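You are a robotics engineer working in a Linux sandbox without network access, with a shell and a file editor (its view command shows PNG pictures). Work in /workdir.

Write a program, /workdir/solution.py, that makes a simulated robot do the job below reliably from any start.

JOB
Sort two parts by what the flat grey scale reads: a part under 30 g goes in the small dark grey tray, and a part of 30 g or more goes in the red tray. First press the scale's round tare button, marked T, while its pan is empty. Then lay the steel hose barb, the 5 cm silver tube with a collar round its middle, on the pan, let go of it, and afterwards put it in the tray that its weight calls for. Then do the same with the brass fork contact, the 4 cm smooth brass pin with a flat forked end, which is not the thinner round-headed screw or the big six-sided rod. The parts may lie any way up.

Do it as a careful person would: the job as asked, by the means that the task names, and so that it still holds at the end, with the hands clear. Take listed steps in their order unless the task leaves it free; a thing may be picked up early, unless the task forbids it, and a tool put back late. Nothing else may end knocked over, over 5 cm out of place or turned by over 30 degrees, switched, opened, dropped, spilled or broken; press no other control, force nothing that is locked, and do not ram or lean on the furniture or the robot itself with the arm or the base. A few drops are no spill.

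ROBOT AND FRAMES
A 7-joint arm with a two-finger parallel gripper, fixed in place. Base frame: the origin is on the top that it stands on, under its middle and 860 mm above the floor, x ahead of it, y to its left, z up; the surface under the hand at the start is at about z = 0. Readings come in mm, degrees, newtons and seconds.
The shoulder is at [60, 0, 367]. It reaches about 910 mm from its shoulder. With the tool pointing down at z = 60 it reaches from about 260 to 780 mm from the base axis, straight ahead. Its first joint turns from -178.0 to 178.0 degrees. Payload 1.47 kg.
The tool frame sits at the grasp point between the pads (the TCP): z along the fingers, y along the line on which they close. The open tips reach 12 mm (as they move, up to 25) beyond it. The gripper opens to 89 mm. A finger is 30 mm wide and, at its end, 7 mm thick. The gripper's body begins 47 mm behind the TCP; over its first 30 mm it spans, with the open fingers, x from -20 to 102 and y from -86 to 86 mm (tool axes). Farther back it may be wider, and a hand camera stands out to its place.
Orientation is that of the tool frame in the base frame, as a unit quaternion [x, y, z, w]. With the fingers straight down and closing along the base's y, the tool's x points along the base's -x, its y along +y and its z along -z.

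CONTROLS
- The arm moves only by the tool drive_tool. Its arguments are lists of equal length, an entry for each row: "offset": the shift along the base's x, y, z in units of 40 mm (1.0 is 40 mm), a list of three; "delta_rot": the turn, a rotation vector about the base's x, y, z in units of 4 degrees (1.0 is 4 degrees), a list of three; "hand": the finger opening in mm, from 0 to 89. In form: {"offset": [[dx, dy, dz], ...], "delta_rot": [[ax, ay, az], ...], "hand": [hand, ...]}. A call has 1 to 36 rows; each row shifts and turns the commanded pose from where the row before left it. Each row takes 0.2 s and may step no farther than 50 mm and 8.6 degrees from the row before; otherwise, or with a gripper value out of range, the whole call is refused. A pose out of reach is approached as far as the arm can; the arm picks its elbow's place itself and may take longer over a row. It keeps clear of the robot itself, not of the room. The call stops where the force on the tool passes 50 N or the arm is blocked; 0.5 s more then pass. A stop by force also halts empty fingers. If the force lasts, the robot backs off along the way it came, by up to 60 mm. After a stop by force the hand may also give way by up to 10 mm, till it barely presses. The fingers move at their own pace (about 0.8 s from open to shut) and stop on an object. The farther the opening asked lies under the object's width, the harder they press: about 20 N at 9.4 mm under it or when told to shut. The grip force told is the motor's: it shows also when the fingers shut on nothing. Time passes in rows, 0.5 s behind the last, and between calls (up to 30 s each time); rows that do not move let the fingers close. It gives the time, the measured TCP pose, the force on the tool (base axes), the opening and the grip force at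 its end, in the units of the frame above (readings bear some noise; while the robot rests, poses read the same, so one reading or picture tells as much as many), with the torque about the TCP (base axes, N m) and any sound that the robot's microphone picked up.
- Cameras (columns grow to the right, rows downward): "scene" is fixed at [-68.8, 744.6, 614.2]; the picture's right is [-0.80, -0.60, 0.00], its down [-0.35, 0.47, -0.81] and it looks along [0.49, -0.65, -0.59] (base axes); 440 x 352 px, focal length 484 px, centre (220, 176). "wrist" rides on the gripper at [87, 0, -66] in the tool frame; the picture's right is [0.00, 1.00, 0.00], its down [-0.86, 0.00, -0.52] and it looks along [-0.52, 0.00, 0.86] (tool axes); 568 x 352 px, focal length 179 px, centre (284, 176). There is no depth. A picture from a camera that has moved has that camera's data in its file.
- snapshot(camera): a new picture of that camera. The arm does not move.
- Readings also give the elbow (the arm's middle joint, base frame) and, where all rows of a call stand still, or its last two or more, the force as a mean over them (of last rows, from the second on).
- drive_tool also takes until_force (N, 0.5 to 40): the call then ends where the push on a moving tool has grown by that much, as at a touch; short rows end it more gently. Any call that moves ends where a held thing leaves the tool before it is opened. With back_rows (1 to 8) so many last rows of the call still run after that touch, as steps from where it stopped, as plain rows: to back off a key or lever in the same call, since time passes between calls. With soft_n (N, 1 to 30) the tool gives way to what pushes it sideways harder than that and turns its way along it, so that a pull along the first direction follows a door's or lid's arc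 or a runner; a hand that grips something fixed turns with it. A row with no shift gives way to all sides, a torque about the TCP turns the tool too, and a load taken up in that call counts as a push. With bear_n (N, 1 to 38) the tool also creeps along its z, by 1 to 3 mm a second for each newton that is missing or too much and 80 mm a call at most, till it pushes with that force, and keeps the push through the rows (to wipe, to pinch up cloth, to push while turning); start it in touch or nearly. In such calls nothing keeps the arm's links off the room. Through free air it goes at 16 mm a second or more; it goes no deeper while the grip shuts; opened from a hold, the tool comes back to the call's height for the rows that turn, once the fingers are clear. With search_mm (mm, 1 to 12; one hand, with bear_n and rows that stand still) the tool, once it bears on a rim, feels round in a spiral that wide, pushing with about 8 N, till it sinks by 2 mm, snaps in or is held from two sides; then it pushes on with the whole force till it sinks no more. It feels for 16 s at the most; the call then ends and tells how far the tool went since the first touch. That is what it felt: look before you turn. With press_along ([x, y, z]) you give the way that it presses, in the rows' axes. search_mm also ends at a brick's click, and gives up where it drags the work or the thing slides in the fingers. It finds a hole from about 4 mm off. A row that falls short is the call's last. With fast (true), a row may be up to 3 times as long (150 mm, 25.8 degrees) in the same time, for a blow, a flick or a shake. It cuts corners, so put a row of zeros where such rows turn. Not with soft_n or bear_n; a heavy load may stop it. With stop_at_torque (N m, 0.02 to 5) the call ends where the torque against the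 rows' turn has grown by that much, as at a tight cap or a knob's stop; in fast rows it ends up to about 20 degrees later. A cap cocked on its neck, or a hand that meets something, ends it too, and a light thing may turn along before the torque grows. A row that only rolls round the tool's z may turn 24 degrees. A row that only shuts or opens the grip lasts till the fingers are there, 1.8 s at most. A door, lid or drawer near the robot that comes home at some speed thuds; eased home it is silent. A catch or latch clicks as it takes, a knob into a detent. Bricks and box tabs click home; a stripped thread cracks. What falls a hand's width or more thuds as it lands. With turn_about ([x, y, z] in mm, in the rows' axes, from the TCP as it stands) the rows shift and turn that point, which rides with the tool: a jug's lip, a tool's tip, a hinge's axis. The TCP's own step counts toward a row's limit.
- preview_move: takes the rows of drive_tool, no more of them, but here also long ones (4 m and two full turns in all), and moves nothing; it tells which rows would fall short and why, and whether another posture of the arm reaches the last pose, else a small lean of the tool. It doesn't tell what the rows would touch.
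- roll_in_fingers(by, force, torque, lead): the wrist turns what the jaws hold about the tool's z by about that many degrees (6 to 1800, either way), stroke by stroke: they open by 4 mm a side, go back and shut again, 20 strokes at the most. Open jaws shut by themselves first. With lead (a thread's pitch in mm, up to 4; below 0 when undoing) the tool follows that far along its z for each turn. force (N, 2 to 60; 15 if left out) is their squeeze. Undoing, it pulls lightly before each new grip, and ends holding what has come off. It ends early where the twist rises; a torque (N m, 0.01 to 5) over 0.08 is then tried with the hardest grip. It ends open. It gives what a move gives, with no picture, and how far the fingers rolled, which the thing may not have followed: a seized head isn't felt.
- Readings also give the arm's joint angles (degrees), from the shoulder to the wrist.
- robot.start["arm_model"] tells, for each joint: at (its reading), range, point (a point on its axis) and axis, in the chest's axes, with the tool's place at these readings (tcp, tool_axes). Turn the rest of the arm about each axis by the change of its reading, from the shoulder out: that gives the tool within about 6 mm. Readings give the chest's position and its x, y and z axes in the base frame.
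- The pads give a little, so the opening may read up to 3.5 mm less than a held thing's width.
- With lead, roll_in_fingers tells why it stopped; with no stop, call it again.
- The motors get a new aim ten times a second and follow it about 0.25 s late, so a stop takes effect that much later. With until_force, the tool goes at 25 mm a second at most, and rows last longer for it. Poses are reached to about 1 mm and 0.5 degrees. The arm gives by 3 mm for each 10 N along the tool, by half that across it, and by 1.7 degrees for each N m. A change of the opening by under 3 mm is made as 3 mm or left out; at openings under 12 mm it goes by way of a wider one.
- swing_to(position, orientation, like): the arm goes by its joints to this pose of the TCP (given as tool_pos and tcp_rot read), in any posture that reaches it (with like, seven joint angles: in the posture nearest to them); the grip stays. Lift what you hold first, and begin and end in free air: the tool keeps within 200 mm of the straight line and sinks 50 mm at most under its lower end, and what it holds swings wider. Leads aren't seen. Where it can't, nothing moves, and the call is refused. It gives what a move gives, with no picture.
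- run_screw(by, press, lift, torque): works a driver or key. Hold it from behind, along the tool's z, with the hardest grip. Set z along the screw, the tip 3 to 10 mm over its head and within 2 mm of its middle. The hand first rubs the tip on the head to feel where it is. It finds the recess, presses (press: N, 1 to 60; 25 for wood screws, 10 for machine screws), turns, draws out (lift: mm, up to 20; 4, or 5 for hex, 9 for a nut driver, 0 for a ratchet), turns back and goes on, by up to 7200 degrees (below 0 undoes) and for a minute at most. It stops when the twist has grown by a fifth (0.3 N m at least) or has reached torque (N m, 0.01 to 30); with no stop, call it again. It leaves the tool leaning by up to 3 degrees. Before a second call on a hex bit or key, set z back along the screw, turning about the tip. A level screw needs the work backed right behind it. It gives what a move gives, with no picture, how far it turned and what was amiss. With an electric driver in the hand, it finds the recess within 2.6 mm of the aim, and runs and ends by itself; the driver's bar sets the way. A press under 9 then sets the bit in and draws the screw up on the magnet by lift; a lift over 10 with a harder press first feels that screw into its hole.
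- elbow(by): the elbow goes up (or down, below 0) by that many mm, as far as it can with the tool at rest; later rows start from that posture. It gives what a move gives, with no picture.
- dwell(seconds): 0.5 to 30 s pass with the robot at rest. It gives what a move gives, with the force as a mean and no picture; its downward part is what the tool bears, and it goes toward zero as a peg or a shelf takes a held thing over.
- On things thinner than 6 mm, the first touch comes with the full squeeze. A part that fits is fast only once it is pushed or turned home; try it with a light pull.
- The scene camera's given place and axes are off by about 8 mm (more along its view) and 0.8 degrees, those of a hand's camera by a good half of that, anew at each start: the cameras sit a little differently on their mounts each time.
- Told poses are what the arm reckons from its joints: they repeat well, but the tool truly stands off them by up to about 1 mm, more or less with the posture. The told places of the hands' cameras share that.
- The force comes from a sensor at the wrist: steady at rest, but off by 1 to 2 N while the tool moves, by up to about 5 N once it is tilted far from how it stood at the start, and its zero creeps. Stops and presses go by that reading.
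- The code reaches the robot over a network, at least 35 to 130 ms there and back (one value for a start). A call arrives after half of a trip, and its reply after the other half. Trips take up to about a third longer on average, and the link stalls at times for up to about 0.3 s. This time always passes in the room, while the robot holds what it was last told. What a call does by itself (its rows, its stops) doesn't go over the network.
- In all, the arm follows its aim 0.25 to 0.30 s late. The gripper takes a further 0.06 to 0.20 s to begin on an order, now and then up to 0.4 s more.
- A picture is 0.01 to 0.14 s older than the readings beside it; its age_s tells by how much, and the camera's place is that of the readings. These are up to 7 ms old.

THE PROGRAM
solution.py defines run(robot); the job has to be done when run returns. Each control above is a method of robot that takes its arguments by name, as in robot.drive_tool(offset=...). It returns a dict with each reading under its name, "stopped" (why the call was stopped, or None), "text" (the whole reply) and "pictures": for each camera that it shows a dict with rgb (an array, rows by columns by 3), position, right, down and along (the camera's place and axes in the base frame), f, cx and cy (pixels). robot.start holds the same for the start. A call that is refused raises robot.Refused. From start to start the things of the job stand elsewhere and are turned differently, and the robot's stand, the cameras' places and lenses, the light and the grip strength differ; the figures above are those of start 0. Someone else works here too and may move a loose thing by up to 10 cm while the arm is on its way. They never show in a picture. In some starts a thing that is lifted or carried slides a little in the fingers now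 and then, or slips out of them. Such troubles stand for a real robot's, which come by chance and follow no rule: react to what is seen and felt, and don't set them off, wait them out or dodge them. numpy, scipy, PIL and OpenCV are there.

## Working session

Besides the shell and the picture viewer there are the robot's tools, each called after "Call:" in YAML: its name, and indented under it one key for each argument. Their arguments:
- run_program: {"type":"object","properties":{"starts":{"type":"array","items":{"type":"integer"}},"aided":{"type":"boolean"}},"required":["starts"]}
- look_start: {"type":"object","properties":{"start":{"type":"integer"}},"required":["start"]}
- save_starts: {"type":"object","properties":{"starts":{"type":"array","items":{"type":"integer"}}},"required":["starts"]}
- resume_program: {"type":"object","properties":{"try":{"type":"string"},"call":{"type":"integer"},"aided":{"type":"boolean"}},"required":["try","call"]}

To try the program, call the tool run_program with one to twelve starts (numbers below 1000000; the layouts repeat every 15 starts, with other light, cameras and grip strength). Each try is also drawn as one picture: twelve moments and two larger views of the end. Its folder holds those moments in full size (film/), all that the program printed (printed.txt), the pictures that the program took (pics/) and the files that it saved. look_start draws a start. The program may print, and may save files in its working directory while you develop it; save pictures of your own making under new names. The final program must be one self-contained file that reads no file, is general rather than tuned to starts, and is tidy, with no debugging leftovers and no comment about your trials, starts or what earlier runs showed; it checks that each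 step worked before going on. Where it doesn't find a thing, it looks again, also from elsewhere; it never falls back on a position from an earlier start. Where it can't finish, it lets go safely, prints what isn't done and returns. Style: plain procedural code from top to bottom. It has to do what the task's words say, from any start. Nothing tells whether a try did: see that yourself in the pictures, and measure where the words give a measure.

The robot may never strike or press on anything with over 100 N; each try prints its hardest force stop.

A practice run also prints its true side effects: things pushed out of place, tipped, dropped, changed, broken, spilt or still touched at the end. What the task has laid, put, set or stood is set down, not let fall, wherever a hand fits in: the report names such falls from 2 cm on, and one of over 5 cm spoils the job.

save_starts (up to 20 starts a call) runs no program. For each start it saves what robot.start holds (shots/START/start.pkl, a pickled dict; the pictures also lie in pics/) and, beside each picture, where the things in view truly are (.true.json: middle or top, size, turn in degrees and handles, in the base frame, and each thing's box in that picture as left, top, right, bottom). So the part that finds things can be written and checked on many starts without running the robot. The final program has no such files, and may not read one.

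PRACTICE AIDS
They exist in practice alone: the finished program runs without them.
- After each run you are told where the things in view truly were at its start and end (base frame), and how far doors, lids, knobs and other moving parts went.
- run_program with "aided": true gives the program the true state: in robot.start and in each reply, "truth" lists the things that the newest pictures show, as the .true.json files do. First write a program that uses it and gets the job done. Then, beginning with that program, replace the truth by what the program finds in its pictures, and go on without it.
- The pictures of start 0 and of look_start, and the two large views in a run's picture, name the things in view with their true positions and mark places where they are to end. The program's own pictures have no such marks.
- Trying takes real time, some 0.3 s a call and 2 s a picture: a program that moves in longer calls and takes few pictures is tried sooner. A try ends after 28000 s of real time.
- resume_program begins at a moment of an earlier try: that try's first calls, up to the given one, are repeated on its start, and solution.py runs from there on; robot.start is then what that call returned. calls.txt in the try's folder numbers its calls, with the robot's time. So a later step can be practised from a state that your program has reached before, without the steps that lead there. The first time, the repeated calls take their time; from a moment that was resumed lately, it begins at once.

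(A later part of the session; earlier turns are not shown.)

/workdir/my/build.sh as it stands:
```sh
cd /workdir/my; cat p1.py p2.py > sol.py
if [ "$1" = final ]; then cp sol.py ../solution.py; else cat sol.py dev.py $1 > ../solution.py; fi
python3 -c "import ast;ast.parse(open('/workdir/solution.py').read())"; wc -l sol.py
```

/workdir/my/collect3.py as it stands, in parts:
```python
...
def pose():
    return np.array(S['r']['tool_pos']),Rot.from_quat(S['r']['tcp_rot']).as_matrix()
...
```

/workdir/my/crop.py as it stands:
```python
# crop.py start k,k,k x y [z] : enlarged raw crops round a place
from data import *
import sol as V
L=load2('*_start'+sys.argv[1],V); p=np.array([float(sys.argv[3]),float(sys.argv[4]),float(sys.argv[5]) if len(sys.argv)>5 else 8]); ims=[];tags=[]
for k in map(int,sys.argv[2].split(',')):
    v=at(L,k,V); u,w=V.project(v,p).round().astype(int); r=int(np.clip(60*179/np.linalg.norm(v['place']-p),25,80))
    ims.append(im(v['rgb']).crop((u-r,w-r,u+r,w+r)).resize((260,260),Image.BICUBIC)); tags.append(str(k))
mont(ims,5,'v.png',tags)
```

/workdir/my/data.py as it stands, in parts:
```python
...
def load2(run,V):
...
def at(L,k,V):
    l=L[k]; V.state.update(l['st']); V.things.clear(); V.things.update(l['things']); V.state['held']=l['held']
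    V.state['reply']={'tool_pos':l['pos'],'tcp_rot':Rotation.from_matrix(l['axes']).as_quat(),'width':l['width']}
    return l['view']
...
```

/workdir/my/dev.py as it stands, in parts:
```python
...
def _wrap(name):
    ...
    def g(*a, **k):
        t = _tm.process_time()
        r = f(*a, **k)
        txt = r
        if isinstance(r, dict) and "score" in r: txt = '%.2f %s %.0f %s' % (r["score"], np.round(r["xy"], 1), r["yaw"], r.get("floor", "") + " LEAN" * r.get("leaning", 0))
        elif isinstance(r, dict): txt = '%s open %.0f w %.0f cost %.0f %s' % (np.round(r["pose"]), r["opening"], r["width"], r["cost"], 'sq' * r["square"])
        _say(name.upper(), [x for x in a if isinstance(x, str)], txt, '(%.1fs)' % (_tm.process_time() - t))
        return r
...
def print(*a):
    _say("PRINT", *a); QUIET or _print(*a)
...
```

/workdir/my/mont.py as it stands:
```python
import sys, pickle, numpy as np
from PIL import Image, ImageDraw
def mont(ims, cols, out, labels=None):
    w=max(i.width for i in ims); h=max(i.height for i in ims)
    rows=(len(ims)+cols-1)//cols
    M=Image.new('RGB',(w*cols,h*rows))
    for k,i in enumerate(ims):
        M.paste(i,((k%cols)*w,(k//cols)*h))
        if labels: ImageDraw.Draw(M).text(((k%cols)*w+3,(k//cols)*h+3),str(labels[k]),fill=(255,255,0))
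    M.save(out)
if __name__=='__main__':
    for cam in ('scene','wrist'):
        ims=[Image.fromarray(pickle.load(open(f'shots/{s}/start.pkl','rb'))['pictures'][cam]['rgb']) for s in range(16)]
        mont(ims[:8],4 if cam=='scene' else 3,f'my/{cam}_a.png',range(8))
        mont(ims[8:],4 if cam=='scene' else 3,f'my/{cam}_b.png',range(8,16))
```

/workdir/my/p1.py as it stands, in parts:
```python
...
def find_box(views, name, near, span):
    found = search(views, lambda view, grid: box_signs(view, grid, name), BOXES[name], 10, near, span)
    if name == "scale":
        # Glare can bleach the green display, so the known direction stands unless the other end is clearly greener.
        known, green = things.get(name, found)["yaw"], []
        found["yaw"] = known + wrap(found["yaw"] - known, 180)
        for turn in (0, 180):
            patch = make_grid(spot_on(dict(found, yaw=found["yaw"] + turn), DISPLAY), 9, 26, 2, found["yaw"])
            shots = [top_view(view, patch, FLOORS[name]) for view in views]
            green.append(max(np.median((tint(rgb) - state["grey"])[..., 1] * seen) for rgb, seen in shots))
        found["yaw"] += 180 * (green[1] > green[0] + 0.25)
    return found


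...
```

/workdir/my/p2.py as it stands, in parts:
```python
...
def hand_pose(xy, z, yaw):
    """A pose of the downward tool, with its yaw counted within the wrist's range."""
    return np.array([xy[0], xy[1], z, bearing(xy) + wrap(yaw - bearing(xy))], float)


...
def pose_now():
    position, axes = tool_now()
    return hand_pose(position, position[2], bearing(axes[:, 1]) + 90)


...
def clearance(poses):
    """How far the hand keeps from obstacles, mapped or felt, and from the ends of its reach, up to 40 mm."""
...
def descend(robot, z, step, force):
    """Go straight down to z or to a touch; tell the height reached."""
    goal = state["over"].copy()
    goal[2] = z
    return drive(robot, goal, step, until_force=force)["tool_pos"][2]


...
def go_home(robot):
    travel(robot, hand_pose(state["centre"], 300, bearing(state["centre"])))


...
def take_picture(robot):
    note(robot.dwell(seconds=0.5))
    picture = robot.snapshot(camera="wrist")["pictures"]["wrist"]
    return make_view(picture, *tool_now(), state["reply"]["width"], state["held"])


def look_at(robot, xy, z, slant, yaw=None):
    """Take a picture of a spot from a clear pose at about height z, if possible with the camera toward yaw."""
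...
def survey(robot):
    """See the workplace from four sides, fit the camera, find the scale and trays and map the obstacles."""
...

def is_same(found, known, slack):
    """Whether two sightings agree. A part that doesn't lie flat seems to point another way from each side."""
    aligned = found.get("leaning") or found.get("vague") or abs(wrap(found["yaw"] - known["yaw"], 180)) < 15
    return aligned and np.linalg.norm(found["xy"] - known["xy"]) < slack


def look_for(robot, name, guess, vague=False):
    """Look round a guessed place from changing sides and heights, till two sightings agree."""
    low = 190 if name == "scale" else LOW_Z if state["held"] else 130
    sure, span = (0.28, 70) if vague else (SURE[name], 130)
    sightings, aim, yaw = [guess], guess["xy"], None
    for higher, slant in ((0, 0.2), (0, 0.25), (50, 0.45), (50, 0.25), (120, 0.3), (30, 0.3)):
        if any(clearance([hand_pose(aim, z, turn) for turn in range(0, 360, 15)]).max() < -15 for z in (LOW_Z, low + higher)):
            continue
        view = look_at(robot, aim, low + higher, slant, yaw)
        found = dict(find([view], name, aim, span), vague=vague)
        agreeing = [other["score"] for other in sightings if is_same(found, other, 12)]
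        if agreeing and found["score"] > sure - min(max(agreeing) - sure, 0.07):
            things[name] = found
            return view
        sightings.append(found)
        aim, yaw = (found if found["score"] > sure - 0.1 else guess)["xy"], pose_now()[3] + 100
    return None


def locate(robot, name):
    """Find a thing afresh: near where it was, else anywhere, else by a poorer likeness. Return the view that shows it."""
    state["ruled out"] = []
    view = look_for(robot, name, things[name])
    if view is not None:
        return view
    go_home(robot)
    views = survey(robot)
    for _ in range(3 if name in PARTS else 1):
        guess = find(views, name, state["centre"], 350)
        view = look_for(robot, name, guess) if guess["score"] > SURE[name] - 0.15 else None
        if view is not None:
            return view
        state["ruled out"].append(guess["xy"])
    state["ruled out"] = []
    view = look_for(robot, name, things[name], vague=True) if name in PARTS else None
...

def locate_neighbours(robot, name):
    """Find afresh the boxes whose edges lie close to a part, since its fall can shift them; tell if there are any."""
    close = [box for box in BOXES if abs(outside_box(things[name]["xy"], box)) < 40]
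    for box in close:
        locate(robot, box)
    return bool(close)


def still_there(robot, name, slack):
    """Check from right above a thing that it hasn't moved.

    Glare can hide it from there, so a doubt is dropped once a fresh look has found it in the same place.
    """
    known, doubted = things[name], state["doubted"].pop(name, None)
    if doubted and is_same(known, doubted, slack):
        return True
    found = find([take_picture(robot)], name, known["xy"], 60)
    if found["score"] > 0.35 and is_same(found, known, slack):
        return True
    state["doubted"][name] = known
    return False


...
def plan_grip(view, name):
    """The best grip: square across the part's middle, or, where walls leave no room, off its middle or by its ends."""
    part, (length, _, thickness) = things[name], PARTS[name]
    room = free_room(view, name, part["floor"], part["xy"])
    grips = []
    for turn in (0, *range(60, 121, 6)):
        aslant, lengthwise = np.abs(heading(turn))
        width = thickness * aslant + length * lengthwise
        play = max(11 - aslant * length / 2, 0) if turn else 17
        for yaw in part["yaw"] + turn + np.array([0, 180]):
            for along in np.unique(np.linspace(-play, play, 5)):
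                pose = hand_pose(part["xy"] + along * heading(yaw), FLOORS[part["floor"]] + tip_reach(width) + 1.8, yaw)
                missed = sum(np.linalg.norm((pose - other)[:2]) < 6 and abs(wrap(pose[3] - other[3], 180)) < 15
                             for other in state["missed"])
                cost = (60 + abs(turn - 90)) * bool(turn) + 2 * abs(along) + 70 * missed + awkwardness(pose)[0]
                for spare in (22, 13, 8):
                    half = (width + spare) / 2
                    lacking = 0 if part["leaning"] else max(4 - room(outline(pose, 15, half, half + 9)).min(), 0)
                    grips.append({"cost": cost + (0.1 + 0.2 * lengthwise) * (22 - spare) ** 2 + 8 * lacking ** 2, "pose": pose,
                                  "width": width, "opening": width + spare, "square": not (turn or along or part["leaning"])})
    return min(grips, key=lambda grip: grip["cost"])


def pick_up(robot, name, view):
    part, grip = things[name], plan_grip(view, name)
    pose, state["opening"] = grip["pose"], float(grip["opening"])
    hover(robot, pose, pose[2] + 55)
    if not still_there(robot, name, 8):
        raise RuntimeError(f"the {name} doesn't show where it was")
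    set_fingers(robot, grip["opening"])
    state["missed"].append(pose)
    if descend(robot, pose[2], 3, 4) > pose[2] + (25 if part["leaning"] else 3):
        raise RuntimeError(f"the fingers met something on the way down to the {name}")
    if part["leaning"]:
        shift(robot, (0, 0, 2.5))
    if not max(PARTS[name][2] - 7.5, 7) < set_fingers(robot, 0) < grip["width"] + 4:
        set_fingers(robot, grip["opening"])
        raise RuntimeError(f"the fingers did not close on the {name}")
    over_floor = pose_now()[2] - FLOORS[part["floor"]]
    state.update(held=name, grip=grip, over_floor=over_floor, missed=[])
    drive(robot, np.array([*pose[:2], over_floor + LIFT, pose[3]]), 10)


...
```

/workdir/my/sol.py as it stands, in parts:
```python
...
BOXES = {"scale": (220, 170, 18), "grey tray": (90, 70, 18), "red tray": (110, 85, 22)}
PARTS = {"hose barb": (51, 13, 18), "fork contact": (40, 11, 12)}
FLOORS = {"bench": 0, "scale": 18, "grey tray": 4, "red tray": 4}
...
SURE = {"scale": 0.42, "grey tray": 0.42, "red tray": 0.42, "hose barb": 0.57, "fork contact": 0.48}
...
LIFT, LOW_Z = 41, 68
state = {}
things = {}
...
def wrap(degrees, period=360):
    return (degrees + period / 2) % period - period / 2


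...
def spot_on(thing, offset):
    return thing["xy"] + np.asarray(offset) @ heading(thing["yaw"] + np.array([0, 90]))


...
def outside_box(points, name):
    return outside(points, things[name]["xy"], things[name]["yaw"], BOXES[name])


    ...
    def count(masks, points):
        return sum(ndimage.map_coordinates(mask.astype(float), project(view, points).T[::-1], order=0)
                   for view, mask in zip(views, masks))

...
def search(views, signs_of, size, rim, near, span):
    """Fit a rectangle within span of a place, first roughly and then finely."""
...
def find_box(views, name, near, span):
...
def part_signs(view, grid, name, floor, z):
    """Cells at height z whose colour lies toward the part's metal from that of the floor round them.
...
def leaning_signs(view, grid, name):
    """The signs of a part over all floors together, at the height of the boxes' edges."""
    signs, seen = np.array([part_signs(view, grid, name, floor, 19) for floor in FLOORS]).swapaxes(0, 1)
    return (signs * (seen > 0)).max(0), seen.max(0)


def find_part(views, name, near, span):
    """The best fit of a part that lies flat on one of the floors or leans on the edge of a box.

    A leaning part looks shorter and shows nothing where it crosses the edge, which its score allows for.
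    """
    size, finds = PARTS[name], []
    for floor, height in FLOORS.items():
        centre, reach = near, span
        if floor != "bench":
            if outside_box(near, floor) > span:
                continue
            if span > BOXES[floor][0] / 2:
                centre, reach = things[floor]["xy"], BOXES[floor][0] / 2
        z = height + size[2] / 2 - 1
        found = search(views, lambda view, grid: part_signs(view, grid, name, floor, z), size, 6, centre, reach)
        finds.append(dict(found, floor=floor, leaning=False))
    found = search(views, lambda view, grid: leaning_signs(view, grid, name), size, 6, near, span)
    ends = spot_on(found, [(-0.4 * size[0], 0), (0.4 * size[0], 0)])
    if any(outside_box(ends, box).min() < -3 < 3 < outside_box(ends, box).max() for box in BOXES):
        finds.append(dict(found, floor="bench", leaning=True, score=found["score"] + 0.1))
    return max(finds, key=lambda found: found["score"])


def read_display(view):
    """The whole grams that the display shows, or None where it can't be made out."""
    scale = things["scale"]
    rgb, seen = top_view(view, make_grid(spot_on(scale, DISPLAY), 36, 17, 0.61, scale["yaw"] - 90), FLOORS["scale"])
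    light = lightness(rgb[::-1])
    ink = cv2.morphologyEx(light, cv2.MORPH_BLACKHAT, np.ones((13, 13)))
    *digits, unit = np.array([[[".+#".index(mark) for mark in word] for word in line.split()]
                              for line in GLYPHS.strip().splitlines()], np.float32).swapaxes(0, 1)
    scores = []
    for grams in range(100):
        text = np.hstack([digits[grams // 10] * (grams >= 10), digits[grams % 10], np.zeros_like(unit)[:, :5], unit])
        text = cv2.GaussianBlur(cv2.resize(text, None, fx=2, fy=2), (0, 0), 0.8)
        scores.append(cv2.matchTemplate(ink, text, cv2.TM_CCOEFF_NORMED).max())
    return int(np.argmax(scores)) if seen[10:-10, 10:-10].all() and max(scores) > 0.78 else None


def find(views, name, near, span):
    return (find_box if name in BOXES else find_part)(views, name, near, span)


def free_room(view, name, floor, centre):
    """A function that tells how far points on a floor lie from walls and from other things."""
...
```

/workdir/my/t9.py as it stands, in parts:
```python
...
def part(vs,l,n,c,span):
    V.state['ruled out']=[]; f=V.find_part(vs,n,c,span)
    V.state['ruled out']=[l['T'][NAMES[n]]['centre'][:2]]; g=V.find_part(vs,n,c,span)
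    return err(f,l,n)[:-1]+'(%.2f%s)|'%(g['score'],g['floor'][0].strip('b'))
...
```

View /workdir/my/v.png

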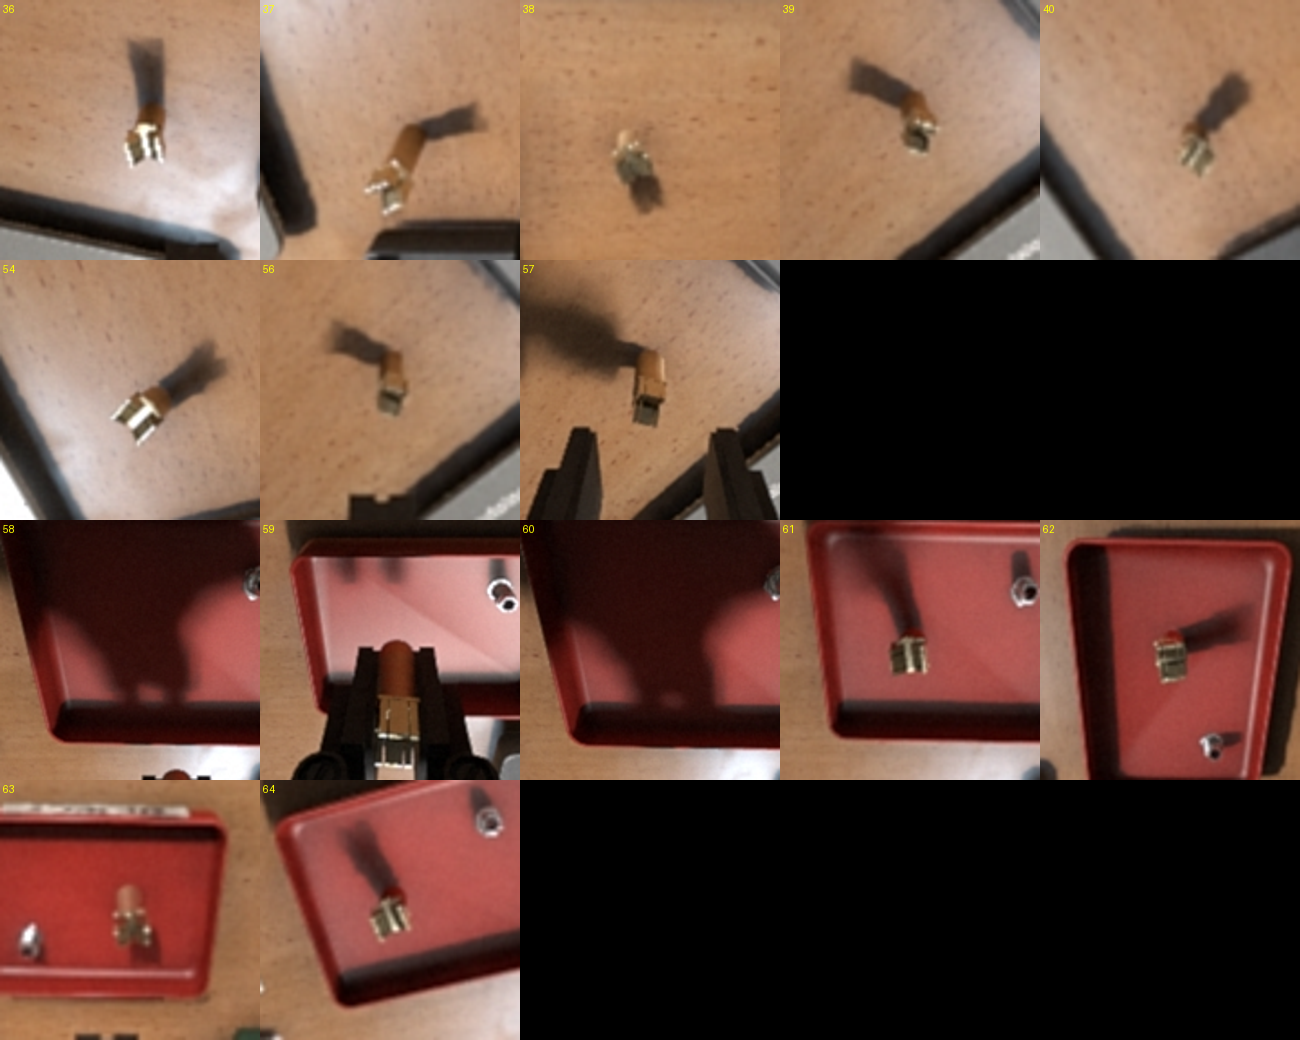

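```bash
cd /workdir/my
grep -hE "TRUE" ../runs/02[012]_*/trace.txt | grep -vE ", (8[5-9]|9[0-9])(\.0)?\)" | head; grep -lE "TRUE.*, (19|2[0-9])\.0\], .*, (0|1|2|17[0-9]|180)(\.0)?\)" ../runs/02[012]_*/trace.txt
cat > t42.py <<'E'
from data import *
import sol as V
def stand(v,name,near,span,dz,s):
    out=[]
    for floor,h in V.FLOORS.items():
        if floor!='bench' and V.outside_box(near,floor)>span: continue
        f=V.search([v],lambda view,grid:V.part_signs(view,grid,name,floor,h+V.PARTS[name][0]-dz),(s,s),6,near,span); out.append(dict(f,floor=floor))
    return max(out,key=lambda f:f['score'])
L=load2('*_start116',V); name='fork contact'
for k in [36,37,38,39,40,41,54,55,56,57,61,62,63,64,65,78,79,80,81, 31,32,33,35]:
    v=at(L,k,V); near=np.array([549,251.]) if 35<k<58 else np.array([615,188.]) if k>58 else L[k]['things'][name]['xy']
    a=V.find_part([v],name,near,70)
    print(k,'lie %.2f %s'%(a['score'],np.round(a['xy'])),' | '.join('%.2f %s %s'%(f['score'],np.round(f['xy']),f['floor'][0]) for f in (stand(v,name,near,70,dz,s) for dz,s in ((6,12),(6,15),(10,14)))))
E
python3 t42.py
```

```text
 177.8 TRUE hose ([456.0, 145.0, 18.0], 2.0, 109)
 259.0 TRUE hose ([567.0, 400.0, 17.0], 74.0, 68)
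 132.5 TRUE hose ([428.0, 256.0, 18.0], 78.0, 64)
 544.6 TRUE hose ([401.0, 287.0, 17.0], -31.0, 67)
 670.3 TRUE fork ([467.0, 304.0, 15.0], 135.0, 62)
 510.2 TRUE fork ([454.0, 289.0, 14.0], -45.0, 63)
 575.9 TRUE fork ([450.0, 294.0, 20.0], -153.0, 0)
../runs/021_start88/trace.txt
36 lie 0.12 [521. 292.] 0.15 [529. 281.] b | 0.13 [531. 284.] b | 0.18 [529. 285.] b
37 lie 0.63 [508. 283.] 0.53 [545. 295.] b | 0.53 [525. 288.] b | 0.55 [522. 287.] b
38 lie 0.20 [526. 283.] 0.78 [521. 288.] b | 0.62 [521. 288.] b | 0.70 [522. 287.] b
39 lie 0.42 [521. 296.] 0.57 [523. 285.] b | 0.57 [524. 284.] b | 0.58 [523. 287.] b
40 lie 0.23 [516. 285.] 0.77 [524. 288.] b | 0.68 [524. 288.] b | 0.72 [523. 288.] b
41 lie 0.16 [522. 285.] 0.81 [521. 288.] b | 0.59 [521. 287.] b | 0.70 [521. 287.] b
54 lie 0.23 [518. 290.] 0.61 [526. 287.] b | 0.46 [527. 288.] b | 0.49 [526. 288.] b
55 lie 0.22 [526. 283.] 0.74 [521. 287.] b | 0.61 [521. 288.] b | 0.66 [522. 287.] b
56 lie 0.48 [522. 298.] 0.56 [522. 285.] b | 0.55 [522. 284.] b | 0.53 [522. 287.] b
57 lie 0.69 [524. 300.] 0.51 [521. 281.] b | 0.46 [521. 279.] b | 0.50 [522. 282.] b
61 lie 0.14 [620. 200.] 0.75 [621. 194.] r | 0.49 [621. 194.] r | 0.57 [621. 195.] r
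62 lie 0.17 [617. 191.] 0.70 [621. 196.] r | 0.47 [622. 195.] r | 0.57 [620. 195.] r
63 lie 0.16 [630. 187.] 0.53 [620. 197.] r | 0.39 [619. 198.] r | 0.47 [621. 196.] r
64 lie 0.16 [619. 203.] 0.77 [622. 194.] r | 0.56 [623. 194.] r | 0.62 [621. 196.] r
65 lie 0.16 [621. 190.] 0.63 [619. 198.] r | 0.44 [619. 198.] r | 0.52 [620. 197.] r
78 lie 0.15 [619. 200.] 0.74 [623. 195.] r | 0.47 [623. 194.] r | 0.61 [623. 195.] r
79 lie 0.16 [617. 191.] 0.71 [621. 196.] r | 0.45 [622. 195.] r | 0.55 [619. 196.] r
80 lie 0.19 [631. 190.] 0.52 [621. 195.] r | 0.33 [619. 196.] r | 0.44 [622. 195.] r
81 lie 0.15 [615. 200.] 0.80 [622. 194.] r | 0.67 [623. 194.] r | 0.76 [622. 195.] r
31 lie 0.09 [512. 343.] 0.02 [527. 390.] b | 0.00 [526. 390.] b | 0.02 [514. 377.] b
32 lie 0.67 [425. 411.] 0.67 [433. 421.] s | 0.54 [433. 420.] s | 0.61 [432. 420.] s
33 lie 0.01 [483. 421.] 0.08 [394. 419.] s | 0.05 [392. 418.] s | 0.05 [394. 416.] s
35 lie 0.70 [425. 411.] 0.55 [441. 430.] s | 0.46 [440. 428.] s | 0.51 [439. 427.] s
```

```bash
cd /workdir/my; cp sol.py sol_prev.py; python3 - <<'E'
def edit(f,pairs):
    s=open(f).read()
    for a,b in pairs:
        assert s.count(a)==1,a
        s=s.replace(a,b)
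    open(f,'w').write(s)
old=open('p1.py').read(); i=old.index('def find_part('); j=old.index('def read_display(')
new='''def fit_on_floors(views, name, near, span, size, height):
    """For each floor within span of a place, the best fit of a part's outline at this height above it."""
    finds = []
    for floor, level in FLOORS.items():
        centre, reach = near, span
        if floor != "bench":
            if outside_box(near, floor) > span:
                continue
            if span > BOXES[floor][0] / 2:
                centre, reach = things[floor]["xy"], BOXES[floor][0] / 2
        found = search(views, lambda view, grid: part_signs(view, grid, name, floor, level + height), size, 6, centre, reach)
        finds.append(dict(found, floor=floor))
    return finds


def find_part(views, name, near, span, may_stand=False):
    """The best fit of a part that lies flat, leans on the edge of a box or, failing these, stands on end.

    A leaning part looks shorter and shows nothing where it crosses the edge, which its score allows for.
    """
    size = length, _, thickness = PARTS[name]
    finds = [dict(found, posture="flat") for found in fit_on_floors(views, name, near, span, size, thickness / 2 - 1)]
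    found = search(views, lambda view, grid: leaning_signs(view, grid, name), size, 6, near, span)
    ends = spot_on(found, [(-0.4 * length, 0), (0.4 * length, 0)])
    if any(outside_box(ends, box).min() < -3 < 3 < outside_box(ends, box).max() for box in BOXES):
        finds.append(dict(found, floor="bench", posture="leaning", score=found["score"] + 0.1))
    if may_stand and max(found["score"] for found in finds) < SURE[name]:
        tops = fit_on_floors(views, name, near, span, (size[1] + 1,) * 2, length - 6)
        finds += [dict(found, posture="standing") for found in tops]
    return max(finds, key=lambda found: found["score"])


def find(views, name, near, span, posture=None):
    if name in BOXES:
        return dict(find_box(views, name, near, span), posture="flat")
    return find_part(views, name, near, span, may_stand=posture == "standing")


'''
edit('p1.py',[(old[i:j],new),('''def find(views, name, near, span):
    return (find_box if name in BOXES else find_part)(views, name, near, span)


''','')])
old=open('p2.py').read(); i=old.index('def is_same('); j=old.index('def locate_neighbours(')
new='''def is_same(found, known, slack):
    """Whether two sightings agree. A part that doesn't lie flat seems to point another way from each side."""
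    aligned = found["posture"] != "flat" or abs(wrap(found["yaw"] - known["yaw"], 180)) < 15
    return aligned and np.linalg.norm(found["xy"] - known["xy"]) < (7 if found["posture"] == "standing" else slack)


def look_for(robot, name, guess, lenient=False):
    """Look round a guessed place from changing sides and heights, till two sightings agree."""
    low = 190 if name == "scale" else LOW_Z if state["held"] else 130
    sure, span = 0.28 if lenient else SURE[name], 70 if lenient or guess.get("posture") == "standing" else 130
    sightings, aim, yaw = [guess], guess["xy"], None
    for higher, slant in ((0, 0.2), (0, 0.25), (50, 0.45), (50, 0.25), (120, 0.3), (30, 0.3)):
        if any(clearance([hand_pose(aim, z, turn) for turn in range(0, 360, 15)]).max() < -15 for z in (LOW_Z, low + higher)):
            continue
        view = look_at(robot, aim, low + higher, slant, yaw)
        found = find([view], name, aim, span, guess.get("posture"))
        if lenient and found["posture"] == "flat":
            found["posture"] = "unclear"
        agreeing = [other["score"] for other in sightings if is_same(found, other, 12)]
        if agreeing and found["score"] > sure - min(max(agreeing) - sure, 0.07):
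            things[name] = found
            return view
        sightings.append(found)
        aim, yaw = (found if found["score"] > sure - 0.1 else guess)["xy"], pose_now()[3] + 100
    return None


def locate(robot, name):
    """Find a thing afresh, and return the view that shows it.

    Look near where it was, else anywhere, else near where it was for a part on end or for a poorer likeness.
    """
    state["ruled out"] = []
    view = look_for(robot, name, things[name])
    if view is not None:
        return view
    go_home(robot)
    views = survey(robot)
    for _ in range(3 if name in PARTS else 1):
        guess = find(views, name, state["centre"], 350)
        view = look_for(robot, name, guess) if guess["score"] > SURE[name] - 0.15 else None
        if view is not None:
            return view
        state["ruled out"].append(guess["xy"])
    state["ruled out"] = []
    if name in PARTS:
        view = (look_for(robot, name, dict(things[name], posture="standing", score=0))
                or look_for(robot, name, dict(things[name], posture="unclear"), lenient=True))
    if view is None:
        raise LookupError(f"the {name} was not found")
    return view


'''
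edit('p2.py',[(old[i:j],new),
('''    found = find([take_picture(robot)], name, known["xy"], 60)''','''    found = find([take_picture(robot)], name, known["xy"], 60, known.get("posture"))'''),
('''    room = free_room(view, name, part["floor"], part["xy"])
    grips = []
''','''    leaning, length = part["posture"] == "leaning", thickness if part["posture"] == "standing" else length
    room = free_room(view, name, part["floor"], part["xy"])
    grips = []
'''),
('''if turn else 17''','''if turn else min(17, length / 2 - 3)'''),
('''lacking = 0 if part["leaning"] else''','''lacking = 0 if leaning else'''),
('''not (turn or along or part["leaning"])''','''not (turn or along or leaning)'''),
('''    if descend(robot, pose[2], 3, 4) > pose[2] + (25 if part["leaning"] else 3):''','''    if descend(robot, pose[2], 3, 4) > pose[2] + (25 if part["posture"] == "leaning" else 3):'''),
('''    if part["leaning"]:
        shift''','''    if part["posture"] == "leaning":
        shift'''),
])
E
sed -i 's/r.get("floor", "") + " LEAN" \* r.get("leaning", 0)/r.get("floor", "") + {"leaning": " LEAN", "standing": " STAND"}.get(r.get("posture"), "")/' dev.py; sh build.sh; grep -n "posture\|leaning\|vague" p2.py | cut -c1-160; awk -F'[ :.]' '/picture 54|picture 55|picture 53/' ../runs/025_start116/trace.txt; sed -n '215,232p' ../runs/025_start116/calls.txt | cut -c1-100
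```

```text
945 sol.py
214:    aligned = found["posture"] != "flat" or abs(wrap(found["yaw"] - known["yaw"], 180)) < 15
215:    return aligned and np.linalg.norm(found["xy"] - known["xy"]) < (7 if found["posture"] == "standing" else slack)
221:    sure, span = 0.28 if lenient else SURE[name], 70 if lenient or guess.get("posture") == "standing" else 130
227:        found = find([view], name, aim, span, guess.get("posture"))
228:        if lenient and found["posture"] == "flat":
229:            found["posture"] = "unclear"
258:        view = (look_for(robot, name, dict(things[name], posture="standing", score=0))
259:                or look_for(robot, name, dict(things[name], posture="unclear"), lenient=True))
281:    found = find([take_picture(robot)], name, known["xy"], 60, known.get("posture"))
336:    leaning, length = part["posture"] == "leaning", thickness if part["posture"] == "standing" else length
351:                    lacking = 0 if leaning else max(4 - room(outline(pose, 15, half, half + 9)).min(), 0)
353:                                  "width": width, "opening": width + spare, "square": not (turn or along or leaning)})
365:    if descend(robot, pose[2], 3, 4) > pose[2] + (25 if part["posture"] == "leaning" else 3):
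367:    if part["posture"] == "leaning":
 301.7 picture 53
 321.5 picture 54
 326.5 picture 55
215 297.4 s dwell
216 297.5 s snapshot
217 298.5 s drive_tool
218 299.6 s dwell
219 299.6 s snapshot
220 300.6 s drive_tool
221 301.7 s dwell
222 301.8 s snapshot
223 304.8 s swing_to
224 318.0 s drive_tool
225 318.8 s drive_tool
226 320.4 s drive_tool
227 321.5 s dwell
228 321.5 s snapshot
229 325.5 s drive_tool
230 326.5 s dwell
231 326.6 s snapshot
232 328.1 s drive_tool
```

```bash
cd /workdir/my; cat > ed.py <<'E'
def edit(f,pairs):
    s=open(f).read()
    for a,b in pairs:
        assert s.count(a)==1,(s.count(a),a)
        s=s.replace(a,b)
    open(f,'w').write(s)
E
python3 - <<'E'
from ed import edit
edit('p1.py',[('''    if name in BOXES:
        return dict(find_box(views, name, near, span), posture="flat")
    return find_part(views, name, near, span, may_stand=posture == "standing")
''','''    return find_box(views, name, near, span) if name in BOXES else find_part(views, name, near, span, posture == "standing")
'''),
('''        found["yaw"] += 180 * (green[1] > green[0] + 0.25)
    return found
''','''        found["yaw"] += 180 * (green[1] > green[0] + 0.25)
    return dict(found, posture="flat")
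''')])
s=open('p2.py').read()
s=s.replace('guess.get("posture")','guess["posture"]').replace('known.get("posture")','known["posture"]')
s=s.replace('if view is not None:','if view:').replace('if view is None:','if not view:')
open('p2.py','w').write(s)
E
sh build.sh
```

```text
943 sol.py
```

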